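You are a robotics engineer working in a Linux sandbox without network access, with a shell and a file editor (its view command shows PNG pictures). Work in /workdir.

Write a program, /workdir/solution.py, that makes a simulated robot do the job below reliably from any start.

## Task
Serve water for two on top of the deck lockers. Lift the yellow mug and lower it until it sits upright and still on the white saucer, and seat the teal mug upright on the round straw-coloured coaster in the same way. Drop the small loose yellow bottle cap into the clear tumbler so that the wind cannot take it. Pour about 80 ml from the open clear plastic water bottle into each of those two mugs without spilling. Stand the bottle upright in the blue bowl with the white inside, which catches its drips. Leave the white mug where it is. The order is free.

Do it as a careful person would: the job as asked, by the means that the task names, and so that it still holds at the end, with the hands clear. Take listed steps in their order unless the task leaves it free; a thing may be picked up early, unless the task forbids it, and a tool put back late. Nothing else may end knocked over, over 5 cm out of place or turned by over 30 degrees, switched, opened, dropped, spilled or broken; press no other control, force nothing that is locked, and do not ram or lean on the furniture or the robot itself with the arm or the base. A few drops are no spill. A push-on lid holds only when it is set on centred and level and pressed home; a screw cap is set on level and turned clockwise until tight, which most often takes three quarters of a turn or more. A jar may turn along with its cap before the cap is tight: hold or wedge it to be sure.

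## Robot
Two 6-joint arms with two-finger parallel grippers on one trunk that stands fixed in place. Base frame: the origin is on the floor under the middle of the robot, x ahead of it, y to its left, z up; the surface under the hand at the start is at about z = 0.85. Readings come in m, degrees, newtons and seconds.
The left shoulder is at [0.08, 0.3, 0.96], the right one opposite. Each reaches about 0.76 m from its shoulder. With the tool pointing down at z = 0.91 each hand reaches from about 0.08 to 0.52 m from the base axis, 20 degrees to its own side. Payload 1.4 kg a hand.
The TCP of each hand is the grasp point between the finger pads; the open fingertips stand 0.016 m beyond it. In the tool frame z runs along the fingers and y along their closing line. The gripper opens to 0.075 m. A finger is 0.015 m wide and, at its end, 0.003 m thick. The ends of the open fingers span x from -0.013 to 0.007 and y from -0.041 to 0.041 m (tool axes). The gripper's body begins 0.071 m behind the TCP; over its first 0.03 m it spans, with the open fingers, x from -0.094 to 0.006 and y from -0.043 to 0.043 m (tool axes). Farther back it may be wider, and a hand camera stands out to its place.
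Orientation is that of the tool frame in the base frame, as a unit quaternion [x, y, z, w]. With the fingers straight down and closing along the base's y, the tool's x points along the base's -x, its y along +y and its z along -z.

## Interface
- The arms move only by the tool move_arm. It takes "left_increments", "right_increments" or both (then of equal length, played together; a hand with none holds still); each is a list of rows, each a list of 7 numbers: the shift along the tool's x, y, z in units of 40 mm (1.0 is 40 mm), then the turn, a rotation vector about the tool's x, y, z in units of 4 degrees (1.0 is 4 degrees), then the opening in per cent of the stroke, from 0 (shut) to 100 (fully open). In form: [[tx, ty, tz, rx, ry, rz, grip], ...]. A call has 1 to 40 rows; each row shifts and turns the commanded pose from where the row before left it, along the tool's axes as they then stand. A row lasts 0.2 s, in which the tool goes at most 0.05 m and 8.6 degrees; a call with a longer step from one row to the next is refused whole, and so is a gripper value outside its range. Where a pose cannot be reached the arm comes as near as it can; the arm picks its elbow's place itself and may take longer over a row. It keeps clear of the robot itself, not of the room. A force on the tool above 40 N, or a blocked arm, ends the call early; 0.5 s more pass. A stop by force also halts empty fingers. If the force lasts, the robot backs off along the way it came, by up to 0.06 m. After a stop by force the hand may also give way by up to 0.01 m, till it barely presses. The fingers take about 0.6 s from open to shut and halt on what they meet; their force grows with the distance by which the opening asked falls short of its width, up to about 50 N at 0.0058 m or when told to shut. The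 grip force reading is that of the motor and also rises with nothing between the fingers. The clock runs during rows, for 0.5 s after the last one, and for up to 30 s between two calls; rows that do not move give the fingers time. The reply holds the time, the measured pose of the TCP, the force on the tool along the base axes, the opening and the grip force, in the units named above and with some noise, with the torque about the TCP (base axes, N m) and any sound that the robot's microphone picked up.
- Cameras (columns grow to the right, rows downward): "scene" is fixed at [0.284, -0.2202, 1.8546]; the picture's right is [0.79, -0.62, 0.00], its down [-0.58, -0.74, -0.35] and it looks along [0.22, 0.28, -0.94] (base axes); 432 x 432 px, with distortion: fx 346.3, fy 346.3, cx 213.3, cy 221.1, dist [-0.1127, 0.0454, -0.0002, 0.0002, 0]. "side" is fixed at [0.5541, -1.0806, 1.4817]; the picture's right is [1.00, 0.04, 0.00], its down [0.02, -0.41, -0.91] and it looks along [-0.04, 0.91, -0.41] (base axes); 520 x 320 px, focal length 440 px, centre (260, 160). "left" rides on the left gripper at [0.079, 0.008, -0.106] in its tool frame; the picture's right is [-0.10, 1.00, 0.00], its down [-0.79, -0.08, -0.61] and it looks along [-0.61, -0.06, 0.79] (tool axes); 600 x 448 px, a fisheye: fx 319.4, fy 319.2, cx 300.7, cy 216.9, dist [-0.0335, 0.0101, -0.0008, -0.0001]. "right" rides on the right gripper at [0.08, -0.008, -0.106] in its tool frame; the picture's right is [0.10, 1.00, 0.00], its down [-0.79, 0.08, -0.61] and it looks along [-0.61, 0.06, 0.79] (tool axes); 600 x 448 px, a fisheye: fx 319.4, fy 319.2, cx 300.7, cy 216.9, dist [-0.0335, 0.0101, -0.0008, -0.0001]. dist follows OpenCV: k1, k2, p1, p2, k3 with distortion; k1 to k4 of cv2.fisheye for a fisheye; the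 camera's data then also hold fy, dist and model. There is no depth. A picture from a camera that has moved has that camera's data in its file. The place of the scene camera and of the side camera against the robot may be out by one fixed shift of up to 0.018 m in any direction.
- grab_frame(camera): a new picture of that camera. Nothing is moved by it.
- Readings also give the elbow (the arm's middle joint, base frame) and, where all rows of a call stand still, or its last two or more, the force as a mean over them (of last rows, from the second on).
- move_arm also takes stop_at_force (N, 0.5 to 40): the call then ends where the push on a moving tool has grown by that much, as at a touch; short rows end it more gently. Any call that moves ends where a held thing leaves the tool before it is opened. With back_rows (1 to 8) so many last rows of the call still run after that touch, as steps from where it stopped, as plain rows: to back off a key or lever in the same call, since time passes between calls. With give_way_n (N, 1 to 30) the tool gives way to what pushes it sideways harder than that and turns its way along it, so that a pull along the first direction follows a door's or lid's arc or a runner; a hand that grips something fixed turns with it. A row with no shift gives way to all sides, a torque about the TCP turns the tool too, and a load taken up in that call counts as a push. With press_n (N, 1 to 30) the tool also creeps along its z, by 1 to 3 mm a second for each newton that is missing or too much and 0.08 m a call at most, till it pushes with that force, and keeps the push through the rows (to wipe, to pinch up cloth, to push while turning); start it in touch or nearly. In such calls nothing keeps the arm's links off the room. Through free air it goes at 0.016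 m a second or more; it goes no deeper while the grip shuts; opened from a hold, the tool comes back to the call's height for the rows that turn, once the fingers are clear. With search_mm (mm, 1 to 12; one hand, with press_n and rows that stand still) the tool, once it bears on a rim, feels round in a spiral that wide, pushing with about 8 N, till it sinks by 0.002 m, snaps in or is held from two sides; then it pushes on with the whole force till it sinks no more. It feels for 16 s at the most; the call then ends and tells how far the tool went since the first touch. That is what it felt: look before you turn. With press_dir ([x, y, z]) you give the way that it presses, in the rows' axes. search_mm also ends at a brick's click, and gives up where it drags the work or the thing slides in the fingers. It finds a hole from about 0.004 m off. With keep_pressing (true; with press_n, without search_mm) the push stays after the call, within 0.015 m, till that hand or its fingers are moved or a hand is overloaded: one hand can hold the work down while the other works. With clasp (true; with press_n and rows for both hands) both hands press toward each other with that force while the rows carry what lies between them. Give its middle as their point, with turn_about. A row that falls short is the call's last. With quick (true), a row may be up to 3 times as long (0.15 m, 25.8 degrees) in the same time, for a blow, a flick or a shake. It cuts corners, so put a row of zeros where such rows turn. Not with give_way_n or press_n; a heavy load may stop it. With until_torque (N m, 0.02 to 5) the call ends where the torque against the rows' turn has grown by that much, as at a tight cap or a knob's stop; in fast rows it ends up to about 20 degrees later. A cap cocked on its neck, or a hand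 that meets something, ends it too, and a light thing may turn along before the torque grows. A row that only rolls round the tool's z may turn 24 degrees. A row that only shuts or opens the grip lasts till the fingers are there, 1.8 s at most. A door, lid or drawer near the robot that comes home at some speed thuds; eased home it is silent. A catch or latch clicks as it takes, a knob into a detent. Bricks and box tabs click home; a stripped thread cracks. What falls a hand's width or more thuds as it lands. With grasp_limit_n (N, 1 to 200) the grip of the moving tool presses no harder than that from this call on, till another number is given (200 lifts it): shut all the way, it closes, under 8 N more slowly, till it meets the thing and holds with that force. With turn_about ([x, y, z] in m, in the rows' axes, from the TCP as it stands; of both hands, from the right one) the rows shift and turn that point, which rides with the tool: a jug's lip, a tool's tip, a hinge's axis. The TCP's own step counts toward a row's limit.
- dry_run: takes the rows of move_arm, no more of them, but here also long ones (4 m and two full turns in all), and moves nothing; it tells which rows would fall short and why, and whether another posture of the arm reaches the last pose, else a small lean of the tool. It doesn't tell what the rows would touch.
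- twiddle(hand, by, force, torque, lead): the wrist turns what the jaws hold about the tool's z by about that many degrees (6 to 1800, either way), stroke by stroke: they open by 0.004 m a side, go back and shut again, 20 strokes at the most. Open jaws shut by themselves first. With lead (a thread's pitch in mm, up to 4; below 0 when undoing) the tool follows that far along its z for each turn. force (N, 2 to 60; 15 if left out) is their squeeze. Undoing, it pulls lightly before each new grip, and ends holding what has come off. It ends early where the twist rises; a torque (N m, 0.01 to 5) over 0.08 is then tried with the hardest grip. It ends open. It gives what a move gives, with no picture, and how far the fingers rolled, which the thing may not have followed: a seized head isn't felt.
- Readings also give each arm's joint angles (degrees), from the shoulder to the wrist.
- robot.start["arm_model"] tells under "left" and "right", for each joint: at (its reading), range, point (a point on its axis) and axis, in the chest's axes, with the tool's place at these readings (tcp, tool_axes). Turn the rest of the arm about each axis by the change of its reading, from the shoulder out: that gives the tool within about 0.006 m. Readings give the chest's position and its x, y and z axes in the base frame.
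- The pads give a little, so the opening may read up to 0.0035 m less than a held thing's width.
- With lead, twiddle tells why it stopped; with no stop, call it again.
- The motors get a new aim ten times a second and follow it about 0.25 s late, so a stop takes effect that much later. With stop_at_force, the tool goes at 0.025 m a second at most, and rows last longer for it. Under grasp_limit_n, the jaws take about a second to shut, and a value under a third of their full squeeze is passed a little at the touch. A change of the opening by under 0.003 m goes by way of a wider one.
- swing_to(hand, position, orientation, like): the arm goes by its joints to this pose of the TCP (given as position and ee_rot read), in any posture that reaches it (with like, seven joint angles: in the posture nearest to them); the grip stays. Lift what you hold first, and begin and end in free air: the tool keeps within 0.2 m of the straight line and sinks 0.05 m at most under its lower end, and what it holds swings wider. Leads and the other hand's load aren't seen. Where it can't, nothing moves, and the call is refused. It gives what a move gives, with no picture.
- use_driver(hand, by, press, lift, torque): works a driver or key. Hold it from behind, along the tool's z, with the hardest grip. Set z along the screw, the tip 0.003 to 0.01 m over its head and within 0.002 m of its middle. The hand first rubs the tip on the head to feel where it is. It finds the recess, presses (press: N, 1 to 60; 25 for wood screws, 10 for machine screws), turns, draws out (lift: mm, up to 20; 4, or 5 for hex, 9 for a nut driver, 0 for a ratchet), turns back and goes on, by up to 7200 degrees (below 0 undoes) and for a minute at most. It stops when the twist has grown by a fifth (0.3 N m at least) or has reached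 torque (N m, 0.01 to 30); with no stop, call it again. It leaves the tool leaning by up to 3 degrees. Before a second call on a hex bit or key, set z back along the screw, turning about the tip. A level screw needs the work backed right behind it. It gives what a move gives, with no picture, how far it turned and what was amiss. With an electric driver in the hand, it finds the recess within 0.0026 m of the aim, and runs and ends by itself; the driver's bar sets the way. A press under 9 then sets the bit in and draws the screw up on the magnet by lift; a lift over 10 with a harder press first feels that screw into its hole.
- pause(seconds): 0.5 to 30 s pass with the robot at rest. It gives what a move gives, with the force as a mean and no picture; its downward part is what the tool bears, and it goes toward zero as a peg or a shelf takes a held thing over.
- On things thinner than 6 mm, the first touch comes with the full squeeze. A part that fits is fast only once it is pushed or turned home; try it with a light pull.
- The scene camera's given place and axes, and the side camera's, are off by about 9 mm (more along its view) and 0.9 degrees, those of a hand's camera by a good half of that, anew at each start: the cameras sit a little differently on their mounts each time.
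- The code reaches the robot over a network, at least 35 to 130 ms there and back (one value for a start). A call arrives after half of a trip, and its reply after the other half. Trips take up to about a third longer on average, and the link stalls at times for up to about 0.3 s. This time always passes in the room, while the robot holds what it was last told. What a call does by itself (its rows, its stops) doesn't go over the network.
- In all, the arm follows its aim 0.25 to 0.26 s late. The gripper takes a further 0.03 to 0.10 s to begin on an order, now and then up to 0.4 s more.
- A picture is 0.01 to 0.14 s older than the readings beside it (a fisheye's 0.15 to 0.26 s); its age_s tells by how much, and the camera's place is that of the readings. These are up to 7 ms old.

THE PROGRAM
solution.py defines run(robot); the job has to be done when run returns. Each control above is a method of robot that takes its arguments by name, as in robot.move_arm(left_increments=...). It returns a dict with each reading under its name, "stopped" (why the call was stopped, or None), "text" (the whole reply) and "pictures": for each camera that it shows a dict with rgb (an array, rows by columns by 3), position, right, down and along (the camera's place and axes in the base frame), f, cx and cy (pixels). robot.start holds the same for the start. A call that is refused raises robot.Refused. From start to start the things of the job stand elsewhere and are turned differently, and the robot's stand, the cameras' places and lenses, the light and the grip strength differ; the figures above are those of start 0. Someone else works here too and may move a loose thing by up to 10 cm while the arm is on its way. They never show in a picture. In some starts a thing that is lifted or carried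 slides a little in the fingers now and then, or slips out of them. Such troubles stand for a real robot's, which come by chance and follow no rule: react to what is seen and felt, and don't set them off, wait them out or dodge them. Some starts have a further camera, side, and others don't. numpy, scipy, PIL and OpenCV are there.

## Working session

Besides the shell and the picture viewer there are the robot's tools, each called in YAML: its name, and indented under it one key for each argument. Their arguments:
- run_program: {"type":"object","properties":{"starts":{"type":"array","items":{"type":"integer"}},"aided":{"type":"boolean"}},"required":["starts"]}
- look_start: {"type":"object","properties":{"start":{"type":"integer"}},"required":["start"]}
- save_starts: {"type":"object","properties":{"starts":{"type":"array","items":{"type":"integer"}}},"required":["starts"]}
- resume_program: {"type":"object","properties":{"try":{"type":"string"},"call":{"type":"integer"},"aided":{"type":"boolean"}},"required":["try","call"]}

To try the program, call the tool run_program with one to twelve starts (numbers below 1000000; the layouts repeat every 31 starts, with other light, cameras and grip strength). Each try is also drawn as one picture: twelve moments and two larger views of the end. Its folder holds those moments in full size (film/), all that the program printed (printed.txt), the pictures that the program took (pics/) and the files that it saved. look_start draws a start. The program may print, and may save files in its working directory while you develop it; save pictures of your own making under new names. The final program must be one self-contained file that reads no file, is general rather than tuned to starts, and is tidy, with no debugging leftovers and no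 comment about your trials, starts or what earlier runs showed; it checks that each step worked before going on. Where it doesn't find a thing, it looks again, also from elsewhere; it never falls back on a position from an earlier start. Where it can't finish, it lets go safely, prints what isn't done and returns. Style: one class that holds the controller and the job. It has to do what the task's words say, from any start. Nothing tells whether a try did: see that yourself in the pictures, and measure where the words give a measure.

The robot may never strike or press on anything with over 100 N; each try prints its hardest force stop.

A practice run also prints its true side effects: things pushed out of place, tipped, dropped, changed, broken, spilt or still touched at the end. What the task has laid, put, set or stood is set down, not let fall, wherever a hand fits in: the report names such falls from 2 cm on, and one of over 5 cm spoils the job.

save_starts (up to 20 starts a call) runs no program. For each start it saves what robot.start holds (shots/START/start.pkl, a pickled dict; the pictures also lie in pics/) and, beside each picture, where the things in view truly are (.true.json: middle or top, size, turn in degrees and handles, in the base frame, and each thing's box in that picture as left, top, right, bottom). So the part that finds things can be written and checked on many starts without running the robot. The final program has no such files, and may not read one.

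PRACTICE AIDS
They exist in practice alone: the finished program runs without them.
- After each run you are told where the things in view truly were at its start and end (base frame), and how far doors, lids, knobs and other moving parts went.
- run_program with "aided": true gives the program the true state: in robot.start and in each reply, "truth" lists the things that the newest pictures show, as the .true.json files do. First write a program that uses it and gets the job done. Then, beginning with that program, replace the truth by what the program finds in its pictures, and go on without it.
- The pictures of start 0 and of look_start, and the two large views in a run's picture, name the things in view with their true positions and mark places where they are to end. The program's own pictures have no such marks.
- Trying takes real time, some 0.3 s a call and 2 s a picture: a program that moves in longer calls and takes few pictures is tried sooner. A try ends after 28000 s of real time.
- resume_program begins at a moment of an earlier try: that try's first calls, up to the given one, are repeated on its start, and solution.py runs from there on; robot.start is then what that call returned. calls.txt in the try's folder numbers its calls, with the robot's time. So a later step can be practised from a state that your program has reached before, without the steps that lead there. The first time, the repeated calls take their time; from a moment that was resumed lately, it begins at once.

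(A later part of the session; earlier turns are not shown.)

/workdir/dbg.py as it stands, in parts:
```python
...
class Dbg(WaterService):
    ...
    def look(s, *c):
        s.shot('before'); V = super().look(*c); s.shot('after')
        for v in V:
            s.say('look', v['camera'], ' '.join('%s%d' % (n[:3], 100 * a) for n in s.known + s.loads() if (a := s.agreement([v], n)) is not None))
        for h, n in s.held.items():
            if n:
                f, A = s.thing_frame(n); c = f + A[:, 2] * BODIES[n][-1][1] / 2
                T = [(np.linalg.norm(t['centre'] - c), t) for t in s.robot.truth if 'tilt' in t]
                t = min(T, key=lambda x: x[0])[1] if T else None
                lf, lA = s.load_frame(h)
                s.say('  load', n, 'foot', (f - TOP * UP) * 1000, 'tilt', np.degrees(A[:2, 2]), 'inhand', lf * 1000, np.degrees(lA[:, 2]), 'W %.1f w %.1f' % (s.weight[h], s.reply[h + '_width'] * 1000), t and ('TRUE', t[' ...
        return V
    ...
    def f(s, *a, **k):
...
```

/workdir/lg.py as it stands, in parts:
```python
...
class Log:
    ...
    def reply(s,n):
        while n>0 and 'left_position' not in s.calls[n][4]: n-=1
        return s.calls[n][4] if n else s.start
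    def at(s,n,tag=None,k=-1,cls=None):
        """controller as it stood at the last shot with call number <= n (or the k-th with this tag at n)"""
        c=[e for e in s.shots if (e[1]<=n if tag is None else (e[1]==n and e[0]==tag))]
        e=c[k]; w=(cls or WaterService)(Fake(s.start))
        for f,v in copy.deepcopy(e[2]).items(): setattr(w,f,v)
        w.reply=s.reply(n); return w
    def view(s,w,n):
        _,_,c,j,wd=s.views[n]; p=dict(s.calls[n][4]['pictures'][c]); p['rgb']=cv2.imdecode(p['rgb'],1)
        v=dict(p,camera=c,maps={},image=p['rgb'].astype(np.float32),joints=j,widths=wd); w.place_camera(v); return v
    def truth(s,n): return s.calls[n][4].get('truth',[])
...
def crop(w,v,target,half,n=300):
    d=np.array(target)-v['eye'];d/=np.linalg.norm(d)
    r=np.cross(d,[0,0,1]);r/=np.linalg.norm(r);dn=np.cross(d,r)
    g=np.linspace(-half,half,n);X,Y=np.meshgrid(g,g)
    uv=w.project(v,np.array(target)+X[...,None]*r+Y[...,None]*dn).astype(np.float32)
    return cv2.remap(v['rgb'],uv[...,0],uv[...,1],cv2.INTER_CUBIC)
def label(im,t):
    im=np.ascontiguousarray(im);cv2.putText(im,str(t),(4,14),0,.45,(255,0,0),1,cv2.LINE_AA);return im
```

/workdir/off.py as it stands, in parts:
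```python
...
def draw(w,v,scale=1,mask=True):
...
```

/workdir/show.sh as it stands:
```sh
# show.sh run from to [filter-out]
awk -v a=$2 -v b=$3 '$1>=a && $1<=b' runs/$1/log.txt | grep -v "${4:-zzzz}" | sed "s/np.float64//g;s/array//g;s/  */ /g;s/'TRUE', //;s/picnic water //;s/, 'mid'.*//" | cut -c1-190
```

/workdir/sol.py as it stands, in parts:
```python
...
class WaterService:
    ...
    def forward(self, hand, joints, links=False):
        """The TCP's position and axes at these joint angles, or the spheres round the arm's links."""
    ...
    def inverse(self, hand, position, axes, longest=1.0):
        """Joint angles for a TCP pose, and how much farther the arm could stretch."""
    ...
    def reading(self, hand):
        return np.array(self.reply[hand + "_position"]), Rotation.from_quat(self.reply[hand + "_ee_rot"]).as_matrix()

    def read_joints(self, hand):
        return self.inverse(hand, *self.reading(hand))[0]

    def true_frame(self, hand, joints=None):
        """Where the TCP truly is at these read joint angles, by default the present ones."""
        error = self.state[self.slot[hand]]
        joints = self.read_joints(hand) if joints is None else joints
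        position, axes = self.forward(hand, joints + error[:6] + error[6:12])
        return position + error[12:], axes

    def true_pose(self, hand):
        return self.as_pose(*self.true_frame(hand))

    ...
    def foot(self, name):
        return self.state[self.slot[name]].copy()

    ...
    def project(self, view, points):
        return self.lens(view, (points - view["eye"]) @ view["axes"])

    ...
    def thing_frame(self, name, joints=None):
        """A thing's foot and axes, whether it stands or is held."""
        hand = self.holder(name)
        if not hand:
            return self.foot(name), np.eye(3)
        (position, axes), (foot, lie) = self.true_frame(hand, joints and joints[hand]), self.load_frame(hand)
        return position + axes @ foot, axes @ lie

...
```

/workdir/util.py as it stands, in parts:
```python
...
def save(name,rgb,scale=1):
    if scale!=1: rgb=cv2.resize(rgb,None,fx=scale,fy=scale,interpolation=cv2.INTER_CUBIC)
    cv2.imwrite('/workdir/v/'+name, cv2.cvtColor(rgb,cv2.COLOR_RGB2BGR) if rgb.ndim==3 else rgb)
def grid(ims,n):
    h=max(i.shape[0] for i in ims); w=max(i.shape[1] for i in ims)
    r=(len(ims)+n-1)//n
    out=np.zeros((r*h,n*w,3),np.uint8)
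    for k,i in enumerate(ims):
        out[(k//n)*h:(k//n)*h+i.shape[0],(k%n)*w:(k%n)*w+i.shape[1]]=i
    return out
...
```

```bash
cd /workdir && cat > t.py <<'E'
from lg import *
L=Log('009_start1')
ims=[]
for tag in ('before','after'):
  w=L.at(236 if tag=='before' else 240,tag)
  for n in (237,238,239,240):
    v=L.view(w,n); c=np.array([.49,-.293,.96])
    v2=dict(v,rgb=draw(w,v,1))
    ims.append(label(crop(w,v2,c,0.13,300),'%s %d'%(tag,n)))
save('a.png',grid(ims,4))
E
OMP_NUM_THREADS=1 python t.py
```

```text
(no output)
```

View /workdir/v/a.png

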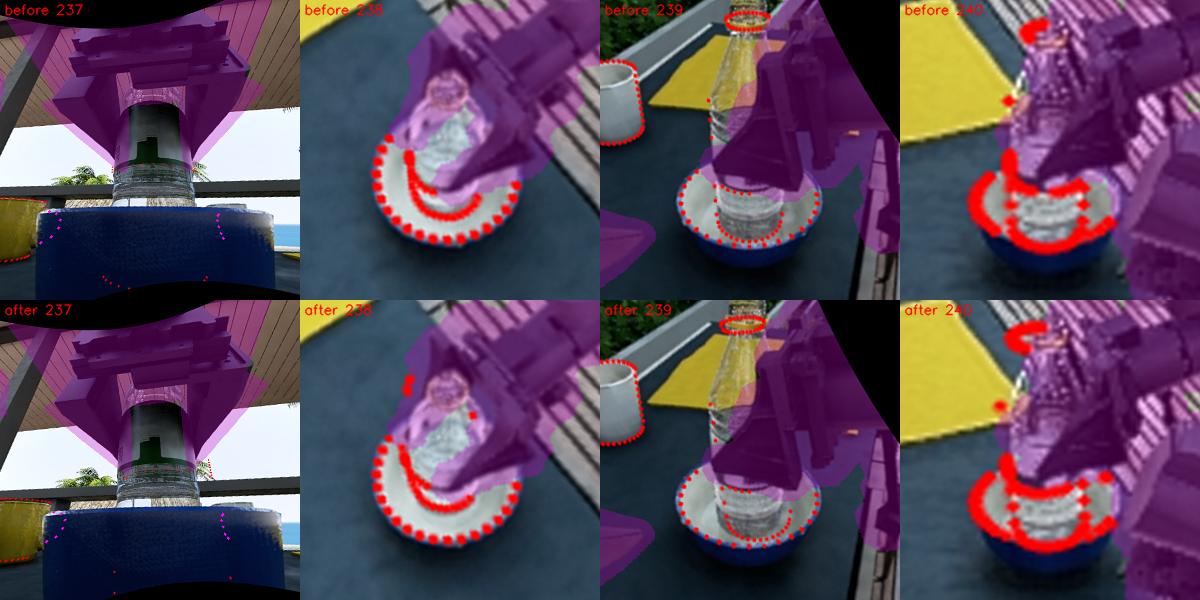

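```bash
cd /workdir && bash show.sh 009_start24 20 110 'plan_pl\|  -> \[(\|settle' | cut -c1-170 | head -90
```

```text
 20 48.8 look left sau96 yel87 cap95 tum59
 24 53.1 look left sau98 cap96 tum66
 28 58.1 grip left 0.0 7
 29 61.7 -> width 0.0309 15.0 err [-0.5 -0.6 -1.4] None
 29 61.7 lift left 0.0
 31 64.4 look left sau99 tum62 cap91
 31 64.4 load cap foot [442.2 363.7 19.3] tilt [ 0.3 -0.3] inhand [ 4.4 0.1 14.2] [-22.3 -0. -52.8] W 0.0 w 30.9 ('lid', [0.448, 0.362, 0.875], 'tilt', 1, [0.868, 0.881]
 31 64.4 place left .
 31 64.4 -> [(-0.1433606667278977), (0.08388765901327133)]
 31 64.4 -> [(-0.1433606667278977), (0.08388765901327133)]
 31 64.4 travel left [432.5 246.1 983.8 -8.2 67.1 -0. ]
 34 67.3 look left yel86 tea62 coa87 tum70 cap36
 34 67.3 look scene bow93 sau99 yel72 tea64 coa92 bot71 whi90 tum92
 34 67.3 load cap foot [428.8 328. 118.5] tilt [-1.4 -0.5] inhand [ 4.8 -0. 14.8] [-22.1 -0.1 -52.9] W 0.0 w 30.9 ('lid', [0.435, 0.327, 0.975], 'tilt', 1, [0.968, 0.982]
 34 67.3 -> [(-0.14367658622192223), (0.08449956029653549)]
 34 67.3 travel left [432.5 246.2 984.5 -8.2 67.3 -0.2]
 36 71.5 look left yel83 tea74 coa86 bot52 whi67 tum97 cap92
 36 71.5 load cap foot [435.4 248.8 120.7] tilt [-0.6 -0.3] inhand [ 4.4 0.1 14.7] [-21.9 -0.1 -53. ] W 0.0 w 30.9 ('lid', [0.441, 0.246, 0.976], 'tilt', 1, [0.97, 0.983]
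 36 71.5 -> [(-0.14284771823500284), (0.08421918004751205)]
 39 77.0 step_back left
 39 77.0 grip left 0.039 5
 40 78.6 -> width 0.0392 0.1 err [0. 0.7 0.1] None
 43 80.6 look left yel84 tea79 coa89 bot51 whi69 tum71 cap81
 43 80.6 look scene bow93 sau99 tea62 coa92 bot70 whi91 tum99 cap96
 43 80.6 things bow [ 470.4 -239.4] sau [632.6 209.5] yel [564.9 356.1] tea [430.4 61.2] coa [626.9 -43. ] bot [448.5 -88.1] whi [ 698.6 -322. ] tum [433.7 246.6]
 43 80.6 prepare teal mug
 43 80.6 plan_pour teal mug [626.9 -43. 855. ] . 0.016
 43 80.6 -> [([ 39.6, 108.5, 2. ]), ([ 612.5, 20.8, 998.1, -69.5, 38.4, -144.2]), '.']
 43 80.6 plan_grasp teal mug [626.9 -43. 855. ]
 43 80.6 -> ['left', ([-34.6, 39.1, 43. ]), (0.7038848268233147), (0.0050000000000000044)]
 43 80.6 seat teal mug .
 43 80.6 pick teal mug [626.9 -43. 855. ] .
 43 80.6 travel left [452.5 89. 970.4 -34.6 39.1 0. ]
 47 84.9 look left bow19 sau99 yel81 tea80 coa91 bot79 whi70 tum15
 47 84.9 look scene bow93 tea62 coa92 bot71 whi91 tum99
 47 84.9 look side bow84 sau99 yel74 tea58 coa91 bot47 whi82 tum94
 47 84.9 travel left [452.4 88.6 970.4 -34.6 39.1 0. ]
 51 89.3 look left bow-9 sau99 tea72 coa89 bot70 whi75
 51 89.3 look scene bow92 tea68 coa92 bot70 whi90 tum99
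 51 89.3 look side bow84 sau99 yel74 tea54 coa91 bot45 whi83 tum94
 55 96.6 look left sau97 tea67 coa90 bot84
 57 100.3 grip left 0.0 7
 58 102.5 -> width 0.008 53.9 err [-0.1 -0.4 -1.2] None
 58 102.5 lift left 2.5
 61 106.0 look left sau98 coa91 bot97 tea80
 61 106.0 load teal mug foot [425.1 65.8 15.7] tilt [ 1.1 -2.4] inhand [ 64.8 -32.8 47.4] [-44.9 -1.8 -35.6] W 2.9 w 7.9 ('mug', [0.44, 0.045, 0.91], 'tilt', 1, [0.865, 0
 61 106.0 place left .
 61 106.0 -> [(-0.544547753504307), (0.03000590156018734)]
 61 106.0 -> [(-0.544547753504307), (0.03000590156018734)]
 61 106.0 travel left [646.9 -14.2 961.2 -31.2 38.4 -2.2]
 64 109.6 look left bot66 tea80
 64 109.6 look scene bow93 bot72 whi90 tum97 tea67
 64 109.6 load teal mug foot [538.9 8.1 30.9] tilt [-1.3 -0.4] inhand [ 64.1 -32.7 47.9] [-44.3 -2.1 -36.2] W 2.9 w 7.9 ('mug', [0.552, -0.01, 0.926], 'tilt', 2, [0.88, 0
 64 109.6 -> [(-0.5099191752543334), (0.030005543932318687)]
 64 109.6 travel left [646.1 -13.4 960.7 -29.2 39.2 -2.7]
 68 114.3 look left whi0 tea59
 68 114.3 look scene bow93 yel47 coa-29 bot71 whi90 tea13
 68 114.3 look side bow89 sau99 yel74 coa38 bot24 whi81 tum94 tea1
 68 114.3 load teal mug foot [632.5 -43.9 51.4] tilt [-2.8 1.3] inhand [ 64.1 -32.9 47.7] [-44.1 -2.1 -36.5] W 2.9 w 7.9 ('mug', [0.628, -0.049, 0.9], 'tilt', 3, [0.853, 
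 68 114.3 -> [(-0.47404627731142224), (0.030006736025214194)]
 71 120.3 !! RuntimeError('the left arm stopped: stopped in row 2 (left hand): the force on the tool passed its limit at 40 N (the readings are from after the stop); the 
 71 120.3 !! RuntimeError('the left arm stopped: stopped in row 2 (left hand): the force on the tool passed its limit at 40 N (the readings are from after the stop); the 
 71 120.3 !! RuntimeError('the left arm stopped: stopped in row 2 (left hand): the force on the tool passed its limit at 40 N (the readings are from after the stop); the 
 71 120.3 recover
 71 120.3 survey
 73 120.3 travel right [ 354.3 -244.4 1118.6 11.9 65.3 2.4]
 78 124.9 refit_load teal mug . 0.7151674615635591
 78 124.9 look left tea72
 78 124.9 look right bow97 sau99 yel46 coa62 bot76 whi81 tum49 tea31
 78 124.9 look scene bow92 yel51 bot70 whi89 tea71
 78 124.9 look side bow82 sau99 yel74 coa75 bot29 whi80 tum94
 78 124.9 load teal mug foot [613.3 -35.8 9.2] tilt [ 2.1 -1.2] inhand [ 62.3 -32.1 43.3] [-43.7 -2.5 -37. ] W 2.9 w 7.9 ('mug', [0.633, -0.053, 0.899], 'tilt', 1, [0.854
 78 124.9 things bow [ 471.1 -239.2] sau [634.2 209.3] yel [566.5 355.7] coa [629.6 -44. ] bot [448.9 -87.7] whi [ 698.4 -322.5] tum [434.3 246.4]
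 78 124.9 prepare teal mug
 78 124.9 set_aside left
 78 124.9 -> [(-0.5943180943681141), (0.03415438856184483)]
 78 124.9 place left .
 78 124.9 -> [(-0.5943180943681141), (0.03415438856184483)]
 78 124.9 travel right [ 234.3 -544.6 1098.9 -53.4 59.2 2.3]
 79 132.0 -> [(-0.5943180943681141), (0.03415438856184483)]
 79 132.0 travel left [541.2 17.8 951.1 -34.1 40.2 -3.3]
 81 132.0 look left tea73
 81 132.0 look scene bow93 yel51 bot71 whi90 tea71
 81 132.0 load teal mug foot [615.2 -35.3 9.4] tilt [ 1. -1.3] inhand [ 61.6 -31.9 44. ] [-43.2 -2.6 -37.5] W 2.9 w 7.9 ('mug', [0.633, -0.053, 0.899], 'tilt', 1, [0.854,
 81 132.0 -> [(-0.5943180943681141), (0.034325973570346835)]
 81 132.0 travel left [541. 17.7 950.9 -34.1 40.9 -3.4]
 85 136.1 look left sau5 coa-1 bot8 tea-4
 85 136.1 look scene bow93 bot71 whi90 tum99 tea68
 85 136.1 look side bow84 sau99 yel74 coa90 bot35 whi83 tum94 tea15
 85 136.1 load teal mug foot [543.1 -20. 42.1] tilt [-3.8 3. ] inhand [ 61.1 -32.2 44.1] [-43.3 -2.2 -37.5] W 2.9 w 7.9 ('mug', [0.543, -0.029, 0.915], 'tilt', 1, [0.87, 
```

```bash
cd /workdir && cat > t.py <<'E'
from lg import *
L=Log('009_start24')
for n in range(62,73):
    c=L.calls[n]; r=c[4]
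    if 'left_position' in r and c[2]!='grab_frame': print(n,c[2],len(c[3].get('left_increments',[])),r['t'],r['left_position'],r['left_joint angles'],r['left_wrist_force'],r['left_width'],r['text'][:0], r.get('stopped'))
    else: print(n,c[2],c[3],[ (t['centre'],t['tilt']) for t in r.get('truth',[]) if t['name']=='mug' and abs(t['centre'][1])<.15])
ims=[]
for n,tag in ((64,'after'),(65,'before'),(68,'after')):
    w=L.at(n,tag); print(n,tag,np.degrees(w.wanted['left']),np.degrees(w.state[w.slot['left']][:12]),w.state[w.slot['left']][12:]*1000,w.true_pose('left')[:3]*1000,np.degrees(w.inverse('left',*w.command['left'])[0]))
w=L.at(65,'before')
for n in (66,67,68):
    v=L.view(w,n); ims.append(label(draw(w,v,1),n))
save('a.png',cv2.resize(grid(ims,3),None,fx=.8,fy=.8))
E
OMP_NUM_THREADS=1 python t.py | cut -c1-260
```

```text
62 move_arm 10 109.6 [0.5548, 0.0249, 0.9749] [27.8, 29.0, 0.0, 83.9, 12.9, 84.7, -3.8] [-6.4, 3.5, -3.9] 0.0079  None
63 grab_frame {'camera': 'left'} [([0.552, -0.01, 0.926], 2)]
64 grab_frame {'camera': 'scene'} [([0.552, -0.01, 0.926], 2)]
65 move_arm 9 114.3 [0.6427, -0.0239, 0.9949] [28.9, 61.5, 0.0, 24.1, 38.3, 89.6, 1.1] [-12.1, 7.1, -3.9] 0.0079  None
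66 grab_frame {'camera': 'left'} [([0.629, -0.05, 0.899], 2)]
67 grab_frame {'camera': 'scene'} [([0.629, -0.05, 0.899], 2)]
68 grab_frame {'camera': 'side'} [([0.628, -0.049, 0.9], 3)]
69 move_arm 5 118.2 [0.6387, -0.0213, 0.9814] [29.2, 61.9, 0.0, 24.7, 39.6, 91.3, 2.6] [-11.0, 6.5, -4.8] 0.0079  None
70 move_arm 2 119.6 [0.6329, -0.019, 0.9428] [29.3, 65.5, 0.0, 23.4, 42.3, 91.4, 2.7] [8.8, -3.6, 2.1] 0.0079  stopped in row 2 (left hand): the force on the tool passed its limit at 40 N (the readings are from after the stop); the commanded pose is now the me
71 swing_to 0 120.3 [0.6375, -0.0209, 0.9598] [29.2, 64.4, 0.0, 23.3, 41.0, 91.3, 2.8] [-10.6, 5.4, -2.1] 0.0079  None
72 grab_frame {'camera': 'scene'} [([0.628, -0.05, 0.899], 2)]
64 after [-28.   29.8  83.4  13.1  -4.9   3.4] [ 0.9  0.3 -0.1  2.3 -0.6 -0.6  0.   0.1 -0.1  0.3  0.   0. ] [ 8.   0.5 -4.6] [559.7  35.4 960.2] [-28.   28.7  82.5  10.4  -5.3   3. ]
65 before [-29.1  63.4  23.1  39.9  -0.3  -1.5] [ 0.9  0.3 -0.1  2.3 -0.6 -0.6  0.   0.1 -0.1  0.3  0.   0. ] [ 8.   0.5 -4.6] [648.6 -11.8 979.2] [-29.1  62.1  22.2  37.2  -0.6  -2. ]
68 after [-29.1  63.4  23.1  39.9  -0.3  -1.5] [ 1.   0.3 -0.1  2.3 -0.6 -0.6  0.   0.  -0.   0.1  0.   0. ] [ 8.   0.4 -4.6] [648.9 -12.3 980.2] [-29.1  62.1  22.2  37.2  -0.6  -2. ]
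```

View /workdir/v/a.png

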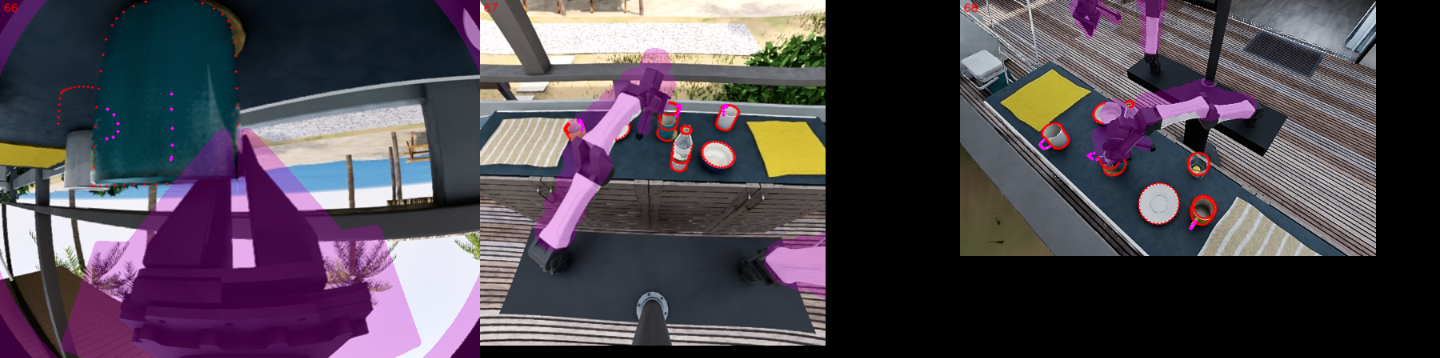

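```bash
cd /workdir && cat > t.py <<'E'
from lg import *
L=Log('009_start24')
for n in (63,66,73,74):
    c=L.calls[n]; 
    if c[2]=='grab_frame':
        p=list(c[4]['pictures'].values())[0]; print(n,c[3],p['position'],p.get('age_s'),[k for k in c[4] if k not in('pictures','truth','text')], c[4]['text'][:300])
print(L.calls[65][4]['text'][:1500])
print(np.round(L.calls[65][3]['left_increments'],2))
ims=[]
def skel(w,v,hand):
    im=cv2.resize(v['rgb'],None,fx=3,fy=3,interpolation=cv2.INTER_CUBIC)
    e=w.state[w.slot[hand]]
    C,_=w.forward(hand,v['joints'][hand]+e[:6],links=True); p,A=w.true_frame(hand,v['joints'][hand])
    P=np.r_[C+e[12:],[p]]
    for q in w.project(v,P): cv2.circle(im,tuple(((q+.5)*3).astype(int)),3,(255,0,0),-1)
    return im
w=L.at(65,'before')
ims.append(skel(w,L.view(w,64),'left')[100:700,100:800]); ims.append(skel(w,L.view(w,67),'left')[100:700,100:800])
save('a.png',grid(ims,2))
E
OMP_NUM_THREADS=1 python t.py | cut -c1-1500
```

```text
63 {'camera': 'left'} [0.4 0.1 1. ] 0.191 ['stopped', 'taken'] taken
66 {'camera': 'left'} [0.5 0.  1. ] 0.208 ['stopped', 'taken'] taken
73 {'camera': 'side'} [0.8 0.4 1.7] 0.029 ['stopped', 'taken'] taken
t: 114.3
left_position: [0.6427, -0.0239, 0.9949]
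left_ee_rot: [0.214, 0.856, -0.125, 0.454]
left_wrist_force: [-12.1, 7.1, -3.9]
left_ft_torque: [0.05, -0.18, -0.01]
left_width: 0.0079
left_gripper_force: 53.6
left_joint angles: [28.9, 61.5, 0.0, 24.1, 38.3, 89.6, 1.1]
left_elbow: [0.2794, 0.1781, 1.0874]
right_position: [0.2312, -0.544, 1.1]
right_ee_rot: [0.444, 0.859, -0.117, 0.228]
right_wrist_force: [-0.4, 1.1, -1.2]
right_ft_torque: [0.04, 0.03, 0.06]
right_width: 0.0747
right_gripper_force: 0.0
right_joint angles: [-55.0, -6.6, 0.0, 85.0, 72.0, 89.7, -0.3]
right_elbow: [0.0532, -0.2937, 1.2193]
left joints allow a turn about the tool's z of: [120.0, -110.0]
chest position: [0.0, -0.0, 0.9601]
chest axes: [[1.0, 0.0, 0.0], [0.0, 1.0, 0.0], [0.0, 0.0, 1.0]]
head pan, tilt: [3.0, 59.7]
[[-0.1  0.   0.   0.  -0.1  0.   0. ]
 [-0.1  0.   0.2 -0.1  0.  -0.1  0. ]
 [-0.2  0.   0.3 -0.2  0.  -0.2  0. ]
 [-0.2  0.   0.3 -0.2  0.  -0.2  0. ]
 [-0.2  0.   0.3 -0.2  0.  -0.2  0. ]
 [-0.2  0.   0.3 -0.2  0.  -0.2  0. ]
 [-0.1 -0.   0.2 -0.1  0.  -0.1  0. ]
 [-0.  -0.   0.1 -0.1  0.  -0.1  0. ]
 [ 0.   0.   0.   0.   0.   0.   0. ]]
```

View /workdir/v/a.png

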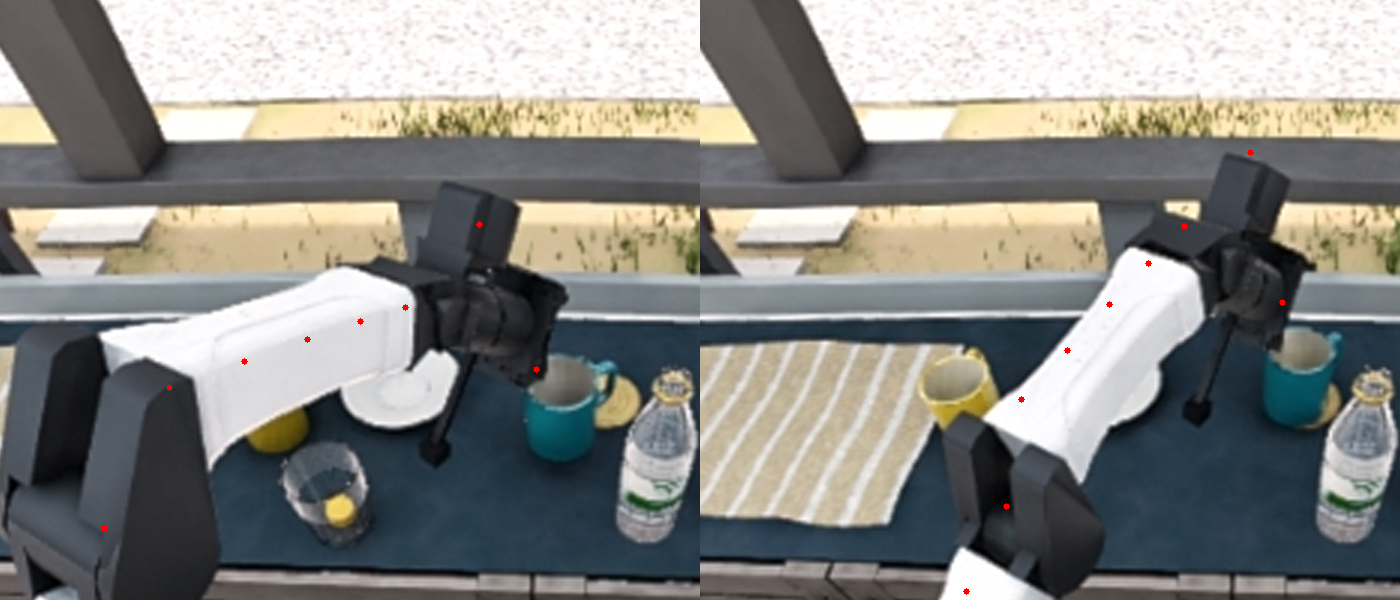

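```bash
cd /workdir && cat > t.py <<'E'
from lg import *
import glob
rows=[]
for r in sorted(glob.glob('runs/00[89]*')):
    try: L=Log(r[5:])
    except Exception as e: print(r,e); continue
    for e in L.shots:
        if e[0]!='after': continue
        n=e[1]
        for h,name in e[2]['held'].items():
            if name and 'mug' in name:
                w=L.at(n,'after'); f,A=w.thing_frame(name)
                T=[t for k in range(n,n-4,-1) if k in L.calls for t in L.truth(k) if t['name']=='mug' and np.hypot(*(np.array(t['centre'])-f)[:2])<.05]
                if not T: continue
                t=T[0]; j=np.degrees(w.read_joints(h))
                rows.append((j[2],r[5:],n,h,j,np.degrees(w.wanted[h]),(f[2]-.85)*1000,(t['foot_top_z'][0]-.85)*1000,(w.reading(h)[0][2]-t['centre'][2])*1000,t['tilt'],L.reply(n)[h+'_wrist_force']))
rows.sort(key=lambda x:x[0])
for x in rows[:45]: print('%-12s %3d %-5s'%x[1:4],x[4][1:4],x[5][1:4],'est %5.1f true %5.1f  read-centre %5.1f tilt %d'%x[6:10],x[10])
E
OMP_NUM_THREADS=1 python t.py | cut -c1-200
```

```text
009_start12  144 left  [62.5 18.8 62. ] [60.9 23.  60.3] est  30.8 true  28.0  read-centre  36.6 tilt 1 [2.7, 0.0, -1.5]
009_start1    63 left  [65.1 21.3 41.5] [64.6 23.4 40.4] est  31.0 true  30.0  read-centre  38.0 tilt 2 [-4.1, 2.3, -2.8]
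009_start1    65 left  [65.7 21.4 40.8] [64.7 23.3 39.9] est  25.9 true  25.0  read-centre  38.3 tilt 1 [2.4, -1.3, -2.0]
009_start0   159 right [62.5 21.8 49.6] [61.2 25.5 47.5] est  37.2 true  35.0  read-centre  36.9 tilt 1 [2.6, 2.1, -0.8]
009_start12  104 right [66.1 22.5 35.2] [66.1 23.1 35.5] est   1.6 true   9.0  read-centre  58.0 tilt 2 [-8.3, -4.0, -5.0]
009_start24   68 left  [61.6 23.8 38.4] [63.4 23.1 39.9] est  51.4 true   3.0  read-centre  94.9 tilt 3 [-12.1, 7.1, -3.9]
008_start1   177 left  [64.3 24.  40.6] [64.4 23.7 40.2] est  19.2 true  20.0  read-centre  40.1 tilt 2 [-4.9, 3.8, -2.9]
009_start12  106 right [63.2 24.2 34.6] [60.4 28.4 32.5] est  37.7 true  39.0  read-centre  49.0 tilt 4 [6.6, 3.2, -1.9]
009_start12  109 right [62.8 24.2 37.8] [62.  25.9 36.8] est  32.5 true  37.0  read-centre  48.3 tilt 2 [-9.5, -3.6, -5.2]
008_start1   171 left  [64.1 24.4 40.4] [64.4 23.7 40.2] est  19.5 true  20.0  read-centre  39.7 tilt 2 [-12.2, 6.0, -4.4]
009_start0   489 left  [61.3 24.8 49.6] [62.5 23.7 49.8] est  39.7 true  28.0  read-centre  40.1 tilt 0 [6.9, -1.8, -0.7]
009_start0   493 left  [61.3 24.8 49.6] [62.5 23.7 49.8] est  28.6 true  28.0  read-centre  40.1 tilt 0 [6.9, -1.8, -0.7]
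009_start0   499 left  [61.3 24.8 49.6] [62.5 23.7 49.8] est  24.4 true  27.0  read-centre  41.1 tilt 0 [6.9, -1.8, -0.7]
009_start0   502 left  [61.3 24.8 49.6] [62.5 23.7 49.8] est  24.2 true  26.0  read-centre  41.1 tilt 0 [6.9, -1.8, -0.7]
009_start24   78 left  [64.5 24.8 39.5] [65.3 23.8 42.1] est   9.2 true   4.0  read-centre  53.0 tilt 1 [8.4, -4.1, 0.1]
009_start24  391 left  [55.8 24.9 62.4] [56.  24.3 61.4] est  42.4 true  39.0  read-centre  53.3 tilt 2 [-15.9, 1.8, -10.9]
009_start24   81 left  [64.3 25.2 39.3] [65.3 23.8 42.1] est   9.4 true   4.0  read-centre  53.0 tilt 1 [7.5, -3.7, 0.0]
009_start24  291 left  [61.4 25.2 36. ] [63.  24.3 37.2] est  30.8 true  15.0  read-centre  84.5 tilt 1 [-12.2, 6.5, -4.8]
009_start24  386 left  [53.8 25.8 62.4] [56.  24.5 64.1] est  54.3 true  48.0  read-centre  58.6 tilt 1 [-12.0, 1.2, -6.7]
009_start1    74 left  [64.4 26.6 35.2] [63.5 28.7 35.5] est  18.8 true  18.0  read-centre  38.8 tilt 2 [2.1, -1.0, -2.6]
008_start2   113 left  [53.9 26.9 71.9] [53.7 27.8 71.4] est  49.8 true  48.0  read-centre  37.4 tilt 1 [3.6, 0.0, -1.0]
009_start24  295 left  [59.1 31.5 29.4] [59.7 30.4 29.5] est  32.1 true  43.0  read-centre  51.4 tilt 6 [-6.1, 2.7, -5.3]
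009_start24  394 left  [53.7 33.6 54.8] [53.8 33.6 55. ] est  26.9 true  24.0  read-centre  50.1 tilt 3 [12.3, -1.4, 0.4]
009_start12  115 right [60.1 33.7 31.1] [59.9 33.1 31.6] est  17.1 true  19.0  read-centre  47.5 tilt 1 [5.8, 2.9, -2.1]
009_start0   166 right [58.6 34.  41.7] [58.3 34.  42.1] est  15.9 true  15.0  read-centre  37.1 tilt 1 [7.0, 4.3, -1.9]
008_start1   128 left  [58.6 34.7 44.9] [57.3 34.7 45.1] est  14.0 true  10.0  read-centre  39.3 tilt 2 [-10.1, -0.1, -7.1]
009_start24  301 left  [58.3 35.5 27.5] [58.6 35.3 26.6] est  31.8 true  32.0  read-centre  49.7 tilt 5 [-15.5, 8.1, -6.8]
008_start1   132 left  [57.  35.7 43.9] [57.1 35.1 44.4] est  26.3 true  25.0  read-centre  39.6 tilt 0 [7.2, 1.0, -2.6]
008_start2    72 right [56.5 37.2 34.3] [57.7 36.8 34.2] est  40.3 true  40.0  read-centre  29.8 tilt 3 [-2.8, -0.7, -1.2]
008_start0    80 right [54.9 37.9 39.6] [55.1 38.2 39.2] est  35.8 true  36.0  read-centre  35.2 tilt 1 [-8.1, -3.6, -4.6]
008_start0   129 left  [49.9 38.4 63.4] [51.5 36.9 64.3] est  34.0 true  33.0  read-centre  36.6 tilt 2 [-7.3, 4.0, -6.1]
009_start0   195 left  [50.4 39.  63.5] [51.3 37.9 63.8] est  27.0 true  28.0  read-centre  35.4 tilt 1 [-7.5, 3.5, -4.8]
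008_start2    77 right [57.5 40.1 31.9] [56.9 41.2 30.9] est  15.7 true  15.0  read-centre  32.4 tilt 2 [12.0, 5.1, -0.1]
008_start0    90 right [55.1 41.3 37. ] [55.2 41.2 37.1] est  16.0 true  16.0  read-centre  36.5 tilt 1 [9.0, 4.2, -1.2]
008_start1   137 left  [55.7 41.3 39.4] [55.7 41.3 39.5] est  11.1 true  11.0  read-centre  39.8 tilt 0 [12.2, 0.3, -0.8]
009_start0   511 left  [52.6 41.6 45.3] [52.3 42.3 44.3] est  24.9 true  25.0  read-centre  34.5 tilt 1 [-3.9, 0.5, -5.8]
009_start0   513 left  [52.3 42.3 43.2] [52.  43.  42.2] est  27.7 true  28.0  read-centre  34.3 tilt 0 [-0.8, 0.6, -5.1]
009_start0   201 left  [50.3 42.3 60.2] [49.9 43.1 59.8] est  13.3 true  14.0  read-centre  34.8 tilt 1 [10.9, -4.5, 0.3]
009_start0   522 left  [52.  42.7 42.5] [52.5 42.4 42.3] est  28.0 true  29.0  read-centre  34.9 tilt 1 [-8.1, 1.0, -5.7]
009_start0   525 left  [52.  42.7 42.5] [52.5 42.4 42.3] est  28.3 true  29.0  read-centre  34.9 tilt 1 [-8.1, 1.0, -5.7]
009_start0   529 left  [51.9 42.9 42.3] [51.7 43.7 41.6] est  27.9 true  28.0  read-centre  35.8 tilt 1 [2.2, -0.5, -2.7]
008_start2   121 left  [48.8 43.4 60.7] [48.8 43.3 60.7] est  20.0 true  18.0  read-centre  36.7 tilt 2 [-0.9, 1.9, -5.6]
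008_start0   138 left  [49.2 44.4 58.7] [48.9 45.2 58.1] est  11.9 true  12.0  read-centre  36.9 tilt 1 [3.7, -1.5, -2.8]
009_start0   506 left  [52.5 45.6 40.9] [51.8 42.6 41.3] est   9.8 true  21.0  read-centre  22.5 tilt 0 [-5.5, 0.9, -8.6]
009_start1    61 left  [49.  48.  29.4] [49.3 48.3 29.4] est  54.9 true  54.0  read-centre  35.9 tilt 1 [-8.0, 4.1, -4.6]
```

```bash
cd /workdir && cat > t.py <<'E'
from lg import *
import glob
rows=[]
for r in sorted(glob.glob('runs/00[89]*')):
    L=Log(r[5:]); base={}
    for e in L.shots:
        if e[0]!='after': continue
        n=e[1]
        for h,name in e[2]['held'].items():
            if name and 'mug' in name:
                w=L.at(n,'after'); f,A=w.thing_frame(name)
                T=[t for k in range(n,n-4,-1) if k in L.calls for t in L.truth(k) if t['name']=='mug' and np.hypot(*(np.array(t['centre'])-f)[:2])<.05]
                if not T: continue
                t=T[0]; j=np.degrees(w.read_joints(h))
                # world offset from static things
                off=[np.array(u['centre'][:2])-w.foot(nm)[:2] for k in range(n,n-4,-1) if k in L.calls for u in L.truth(k) for nm in [{'saucer':'saucer','bowl':'bowl','woven coaster':'coaster'}.get(u['name'])] if nm in w.known]
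                off=np.r_[np.mean(off,0),0] if off else np.zeros(3)
                p,B=w.true_frame(h); pr,Br=w.reading(h)
                jt,sp=w.inverse(h,p+off,B); _,spr=w.inverse(h,pr,Br); _,spc=w.inverse(h,*w.command[h])
                rows.append((j[2],r[5:],n,h,j[2],np.degrees(jt[2]),sp*1000,spr*1000,spc*1000,(pr[2]-t['centre'][2])*1000,off[:2]*1000,(p+off-pr)*1000,np.degrees(Rotation.from_matrix(B@Br.T).as_rotvec())))
rows.sort(key=lambda x:(x[1],x[3],x[0]))
for x in rows:
    if x[0]<36: print('%-12s %3d %-5s elbow read %.1f true %.1f spare true %5.1f read %5.1f cmd %5.1f read-centre %5.1f'%x[1:10],*x[10:])
E
OMP_NUM_THREADS=1 python t.py | cut -c1-200
```

```text
008_start1   177 left  elbow read 24.0 true 24.3 spare true   0.5 read   0.4 cmd   0.1 read-centre  40.1 [-5.1  7.9] [-0.8 -1.1 -6.6] [-0.7  1.   1.3]
008_start1   171 left  elbow read 24.4 true 23.9 spare true   0.4 read   0.6 cmd   0.1 read-centre  39.7 [-5.   7.9] [-1.2 -0.7 -5.6] [-0.7  1.2  1.4]
008_start1   128 left  elbow read 34.7 true 30.4 spare true   3.8 read   6.9 cmd   6.3 read-centre  39.3 [-4.8  7.9] [-0.3  0.5 -2.9] [-1.1  1.9  1.6]
008_start1   132 left  elbow read 35.7 true 31.7 spare true   4.7 read   7.8 cmd   7.2 read-centre  39.6 [-4.7  7.9] [-0.3  0.9 -3.2] [-0.9  1.8  1.2]
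008_start2   113 left  elbow read 26.9 true 35.4 spare true   7.5 read   1.7 cmd   1.8 read-centre  37.4 [-5.2 -5.3] [-0.7 -0.5 -0.1] [ 0.2 -1.4  0.6]
009_start0   489 left  elbow read 24.8 true 36.7 spare true   8.7 read   0.7 cmd  -0.0 read-centre  40.1 [-6.5  5.2] [-3.6 -4.6 10.6] [-3.6 -1.2  1.6]
009_start0   493 left  elbow read 24.8 true 36.9 spare true   8.9 read   0.7 cmd  -0.0 read-centre  40.1 [-6.5  4.9] [-6.7 -2.2 -1.4] [-2.2  0.4  1.8]
009_start0   499 left  elbow read 24.8 true 37.0 spare true   8.9 read   0.7 cmd  -0.0 read-centre  41.1 [-6.6  5. ] [-6.9 -2.6 -4.1] [-2.2  0.7  1.7]
009_start0   502 left  elbow read 24.8 true 37.0 spare true   9.0 read   0.7 cmd  -0.0 read-centre  41.1 [-6.6  4.9] [-6.6 -2.1 -4.6] [-2.2  0.7  1.7]
009_start0   159 right elbow read 21.8 true 28.6 spare true   2.7 read  -0.4 cmd   0.7 read-centre  36.9 [-6.7  4.6] [-0.5  5.5  0.6] [ 0.6 -1.2 -0.7]
009_start0   166 right elbow read 34.0 true 37.4 spare true   9.3 read   6.4 cmd   6.7 read-centre  37.1 [-6.6  4.7] [-1.1  5.6 -0.5] [ 0.8 -0.8 -0.8]
009_start1    63 left  elbow read 21.3 true 23.1 spare true   0.1 read  -0.5 cmd  -0.1 read-centre  38.0 [-5.   8.5] [-1.6  0.1 -4.2] [-0.7  1.1  1.4]
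009_start1    65 left  elbow read 21.4 true 23.2 spare true   0.1 read  -0.5 cmd  -0.1 read-centre  38.3 [-5.   8.5] [-2.   0.3 -4.7] [-0.6  1.3  1.4]
009_start1    74 left  elbow read 26.6 true 27.5 spare true   2.1 read   1.6 cmd   2.9 read-centre  38.8 [-5.   8.5] [-2.3 -0.1 -5.1] [-0.6  1.4  1.3]
009_start12  144 left  elbow read 18.8 true 39.3 spare true  11.1 read  -1.1 cmd  -0.2 read-centre  36.6 [0.6 3.6] [-3.1 -2.   4.3] [ 4.4 -1.5 -2. ]
009_start12  104 right elbow read 22.5 true 13.8 spare true  -8.6 read  -0.1 cmd  -0.2 read-centre  58.0 [1.1 3.6] [ -7.4  -3.9 -33.1] [-4.3  5.5 -2.4]
009_start12  106 right elbow read 24.2 true 13.8 spare true  -6.8 read   0.5 cmd   2.2 read-centre  49.0 [0.8 3.5] [ -0.1   2.5 -20.1] [-1.9  3.  -1.9]
009_start12  109 right elbow read 24.2 true 13.8 spare true  -6.3 read   0.5 cmd   1.5 read-centre  48.3 [0.6 3.4] [ -0.7   0.7 -19.8] [-2.2  2.9 -1.8]
009_start12  115 right elbow read 33.7 true 18.2 spare true  -1.3 read   6.1 cmd   6.0 read-centre  47.5 [0.6 3.4] [  0.3  -0.4 -16.4] [-2.2  2.5 -2.4]
009_start24   68 left  elbow read 23.8 true 13.8 spare true  -8.8 read   0.3 cmd  -0.2 read-centre  94.9 [ 3.3 -4.2] [  9.5   7.4 -14.7] [0.5 2.7 0.8]
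009_start24   78 left  elbow read 24.8 true 13.8 spare true  -5.1 read   0.8 cmd   0.0 read-centre  53.0 [ 2.3 -4. ] [  1.5   9.3 -18.9] [0.8 3.9 0.9]
009_start24  391 left  elbow read 24.9 true 13.8 spare true  -4.7 read   0.8 cmd  -0.0 read-centre  53.3 [ 4.3 -4.1] [ -6.8   6.1 -15.5] [-0.7  4.6  1. ]
009_start24   81 left  elbow read 25.2 true 13.8 spare true  -4.4 read   0.9 cmd   0.0 read-centre  53.0 [ 2.3 -3.9] [  1.9   9.7 -18.5] [1.2 3.4 0.8]
009_start24  291 left  elbow read 25.2 true 13.8 spare true  -5.2 read   0.9 cmd   0.2 read-centre  84.5 [ 3.6 -4. ] [ -0.5  18.7 -32.2] [3.2 6.  1.3]
009_start24  386 left  elbow read 25.8 true 13.8 spare true  -4.4 read   1.2 cmd   0.3 read-centre  58.6 [ 4.3 -4.2] [ -8.2   7.7 -16.7] [0.2 5.1 1.2]
009_start24  295 left  elbow read 31.5 true 13.8 spare true  -2.1 read   4.5 cmd   3.5 read-centre  51.4 [ 3.6 -4. ] [  1.2  17.  -31.3] [2.9 5.7 1.3]
009_start24  394 left  elbow read 33.6 true 22.0 spare true  -0.3 read   6.1 cmd   4.9 read-centre  50.1 [ 4.3 -4.1] [ -1.4   5.1 -13.5] [-0.9  3.4  1.1]
009_start24  301 left  elbow read 35.5 true 24.4 spare true   0.6 read   7.6 cmd   5.9 read-centre  49.7 [ 3.6 -4. ] [  4.9  11.7 -18.9] [0.6 4.1 0.9]
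```

```bash
cd /workdir && bash show.sh 009_start24 150 262 'plan_pl\|  -> \[(\|settle\|travel\| load \|plan_pour\|-> None' | cut -c1-170 | head -90
```

```text
151 230.6 lower right [504.1 25.8 927.3 20.6 46.4 -2.6]
152 233.5 -> width 0.0064 54.6 err [-1.7 -0.7 2.2] [514.4 -8.8 0.2]
152 233.5 step_back right
152 233.5 grip right 0.04 5
153 235.1 -> width 0.0398 0.0 err [-2.7 2.4 -0.3] None
156 237.3 look right sau99 yel66 tum83 tea67
156 237.3 look scene bow92 sau99 yel63 bot76 tum97 tea66
156 237.3 -> [([ 42.2, 109.9, 2. ]), ([ 608.2, 25.5, 1000.9, -58.7, 45.2, -133.6]), '.']
156 237.3 plan_grasp teal mug [630.6 -44.7 855. ]
156 237.3 -> ['left', ([-40.7, 37.5, 57.2]), (0.6436032293788594), (0.0050000000000000044)]
156 237.3 seat teal mug .
156 237.3 pick teal mug [630.6 -44.7 855. ] .
160 249.8 look left sau99 coa90 bot69 tea67
160 249.8 look scene bow93 bot72 whi90 tum96 tea55
162 253.2 look left coa92 bot61 tea71
167 259.1 look left coa90 bot73 tea65
168 261.7 grip left 0.0 7
169 263.9 -> width 0.0075 53.8 err [-0.9 0.2 -1.2] None
169 263.9 lift left 2.5
172 267.4 look left coa89 bot71 tea82
172 267.4 place left .
172 267.4 -> [(-0.29906985460579705), (-0.006097600264955319)]
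172 267.4 !! RuntimeError('there is no way to set the teal mug down there')
172 267.4 !! RuntimeError('there is no way to set the teal mug down there')
172 267.4 !! RuntimeError('there is no way to set the teal mug down there')
172 267.4 recover
172 267.4 survey
179 272.6 refit_load teal mug . 0.6757303223873209
179 272.6 look left coa91 bot70 tea82
179 272.6 look right bow97 yel47 coa80 bot75 whi71 tum42 tea26
179 272.6 look scene bow92 bot71 whi91 tum99 tea62
179 272.6 look side bow84 sau99 yel74 coa90 bot36 whi82 tum94 tea86
179 272.6 things bow [ 471.2 -239.4] sau [633.3 209.4] yel [565.6 355.7] coa [630.6 -44.6] bot [449.3 -87.6] whi [ 698.4 -322. ] tum [433.4 246.2]
179 272.6 prepare yellow mug
179 272.6 -> [([ 36.6, 106. , 2. ]), ([ 543.3, 105.7, 1005. , -65.8, 36.7, -132. ]), '.']
179 272.6 plan_grasp yellow mug [540.9 41.9 850. ]
179 272.6 -> [([ 39.4, 108.5, 2. ]), ([ 550.4, 139.3, 1012.7, -62.8, 39.8, -120. ]), '.']
179 272.6 plan_grasp yellow mug [540.9 66.9 850. ]
179 272.6 -> [([ 32.6, 102.2, 2. ]), ([ 551.5, 140.4, 999.7, -63.7, 53. , -121.2]), '.']
179 272.6 plan_grasp yellow mug [565.9 66.9 850. ]
179 272.6 -> [([ 33.4, 103. , 2. ]), ([ 532.6, 104.8, 998.2, -88.8, 35.9, -140.8]), '.']
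179 272.6 plan_grasp yellow mug [515.9 41.9 850. ]
179 272.6 -> [([ 36.3, 105.8, 2. ]), ([ 488.3, 143.6, 995.3, -66.4, 62.5, -120. ]), '.']
179 272.6 plan_grasp yellow mug [515.9 66.9 850. ]
179 272.6 -> [([ 39.4, 109. , 2. ]), ([ 569.7, 160.1, 1007.7, -72.4, 34.4, -132.2]), '.']
179 272.6 plan_grasp yellow mug [540.9 91.9 850. ]
179 272.6 -> [([ 34.6, 104.3, 2. ]), ([ 588. , 133.9, 1002.8, -64. , 38.9, -133.1]), '.']
179 272.6 plan_grasp yellow mug [590.9 66.9 850. ]
179 272.6 -> [([ 59.8, 133.9, 2.5]), ([ 513.8, 84.7, 1006.9, -62.4, 41.7, -125.4]), '.']
179 272.6 plan_grasp yellow mug [515.9 16.9 850. ]
179 272.6 -> [([ 31.9, 101.7, 2. ]), ([ 548.8, 124.1, 989.2, -82. , 45.4, -142.1]), '.']
179 272.6 plan_grasp yellow mug [540.9 41.9 850. ]
179 272.6 -> [([26.7, 96.5, 2. ]), ([ 567.8, 131.8, 1007.6, -78. , 36.7, -128.5]), '.']
179 272.6 plan_grasp yellow mug [540.9 66.9 850. ]
179 272.6 -> [([ 33.1, 102.6, 2. ]), ([ 570.1, 147.5, 992.4, -74.6, 43.5, -140. ]), '.']
179 272.6 plan_grasp yellow mug [565.9 66.9 850. ]
179 272.6 -> [([ 38.7, 108.4, 2. ]), ([ 531.3, 111.8, 1017.1, -62.6, 38.7, -119.2]), '.']
179 272.6 plan_grasp yellow mug [515.9 41.9 850. ]
179 272.6 -> [([30.5, 99.3, 2. ]), ([ 536.2, 132.6, 1006.6, -79.3, 41.8, -124.5]), '.']
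179 272.6 plan_grasp yellow mug [515.9 66.9 850. ]
179 272.6 -> [([ 41.4, 111.1, 2. ]), ([ 560.2, 165.2, 1000.5, -74.6, 39.9, -132.4]), '.']
179 272.6 plan_grasp yellow mug [540.9 91.9 850. ]
179 272.6 -> [([ 36.1, 105.5, 2. ]), ([ 576.7, 134.7, 993.9, -74.2, 44.2, -138.3]), '.']
179 272.6 plan_grasp yellow mug [590.9 66.9 850. ]
179 272.6 -> [([ 29.2, 104.7, 2.6]), ([ 495. , 92. , 996.9, -64.6, 57.8, -121. ]), '.']
179 272.6 plan_grasp yellow mug [515.9 16.9 850. ]
179 272.6 -> [([ 35.5, 105.2, 2. ]), ([ 572.9, 115. , 1000.4, -74.8, 45.3, -127.7]), '.']
179 272.6 plan_grasp yellow mug [565.9 41.9 850. ]
179 272.6 -> [([ 38.3, 107.7, 2. ]), ([ 528.2, 160. , 1004.8, -76. , 46.7, -120.2]), '.']
179 272.6 plan_grasp yellow mug [515.9 91.9 850. ]
179 272.6 -> [([ 63.4, 133.6, 2. ]), ([ 439.1, 112. , 997.6, -45.2, 64.6, -115.2]), '.']
179 272.6 plan_grasp yellow mug [490.9 41.9 850. ]
179 272.6 -> [([ 33.9, 103.4, 2. ]), ([ 518.5, 124.3, 1013.6, -82.6, 32.9, -130.4]), '.']
179 272.6 plan_grasp yellow mug [490.9 66.9 850. ]
179 272.6 -> [([26.5, 97.8, 2.2]), ([ 530.2, 78.4, 1004.4, -60.9, 37.2, -132.6]), '.']
179 272.6 plan_grasp yellow mug [540.9 16.9 850. ]
179 272.6 -> [([ 38.8, 117.1, 2.9]), ([ 525.3, 62.4, 996.3, -82. , 41.3, -137.4]), '.']
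179 272.6 plan_grasp yellow mug [515.9 -8.1 850. ]
179 272.6 -> [([ 36.1, 111.9, 2.8]), ([ 462.1, 90.8, 1002.6, -53.2, 55. , -119. ]), '.']
179 272.6 plan_grasp yellow mug [490.9 16.9 850. ]
179 272.6 -> [([ 42.2, 111.8, 2. ]), ([ 470.8, 154. , 1013.6, -42.6, 47.2, -107.6]), '.']
179 272.6 plan_grasp yellow mug [490.9 91.9 850. ]
179 272.6 -> [([ 42.8, 112.5, 2. ]), ([ 539.1, 182.8, 1024.7, -58.6, 32.2, -116.2]), '.']
179 272.6 plan_grasp yellow mug [515.9 116.9 850. ]
179 272.6 -> [([ 38.3, 107.8, 2. ]), ([ 585.7, 172. , 1014.5, -51.4, 31.1, -127.1]), '.']
179 272.6 plan_grasp yellow mug [565.9 91.9 850. ]
179 272.6 -> [([ 36.7, 105.8, 2. ]), ([ 587.9, 138.2, 1001.3, -47.4, 50.7, -121. ]), '.']
179 272.6 plan_grasp yellow mug [615.9 66.9 850. ]
179 272.6 -> [([ 42.2, 111.9, 2. ]), ([ 460.8, 116.1, 1004.8, -67.1, 55.9, -113.1]), '.']
179 272.6 plan_grasp yellow mug [465.9 41.9 850. ]
```

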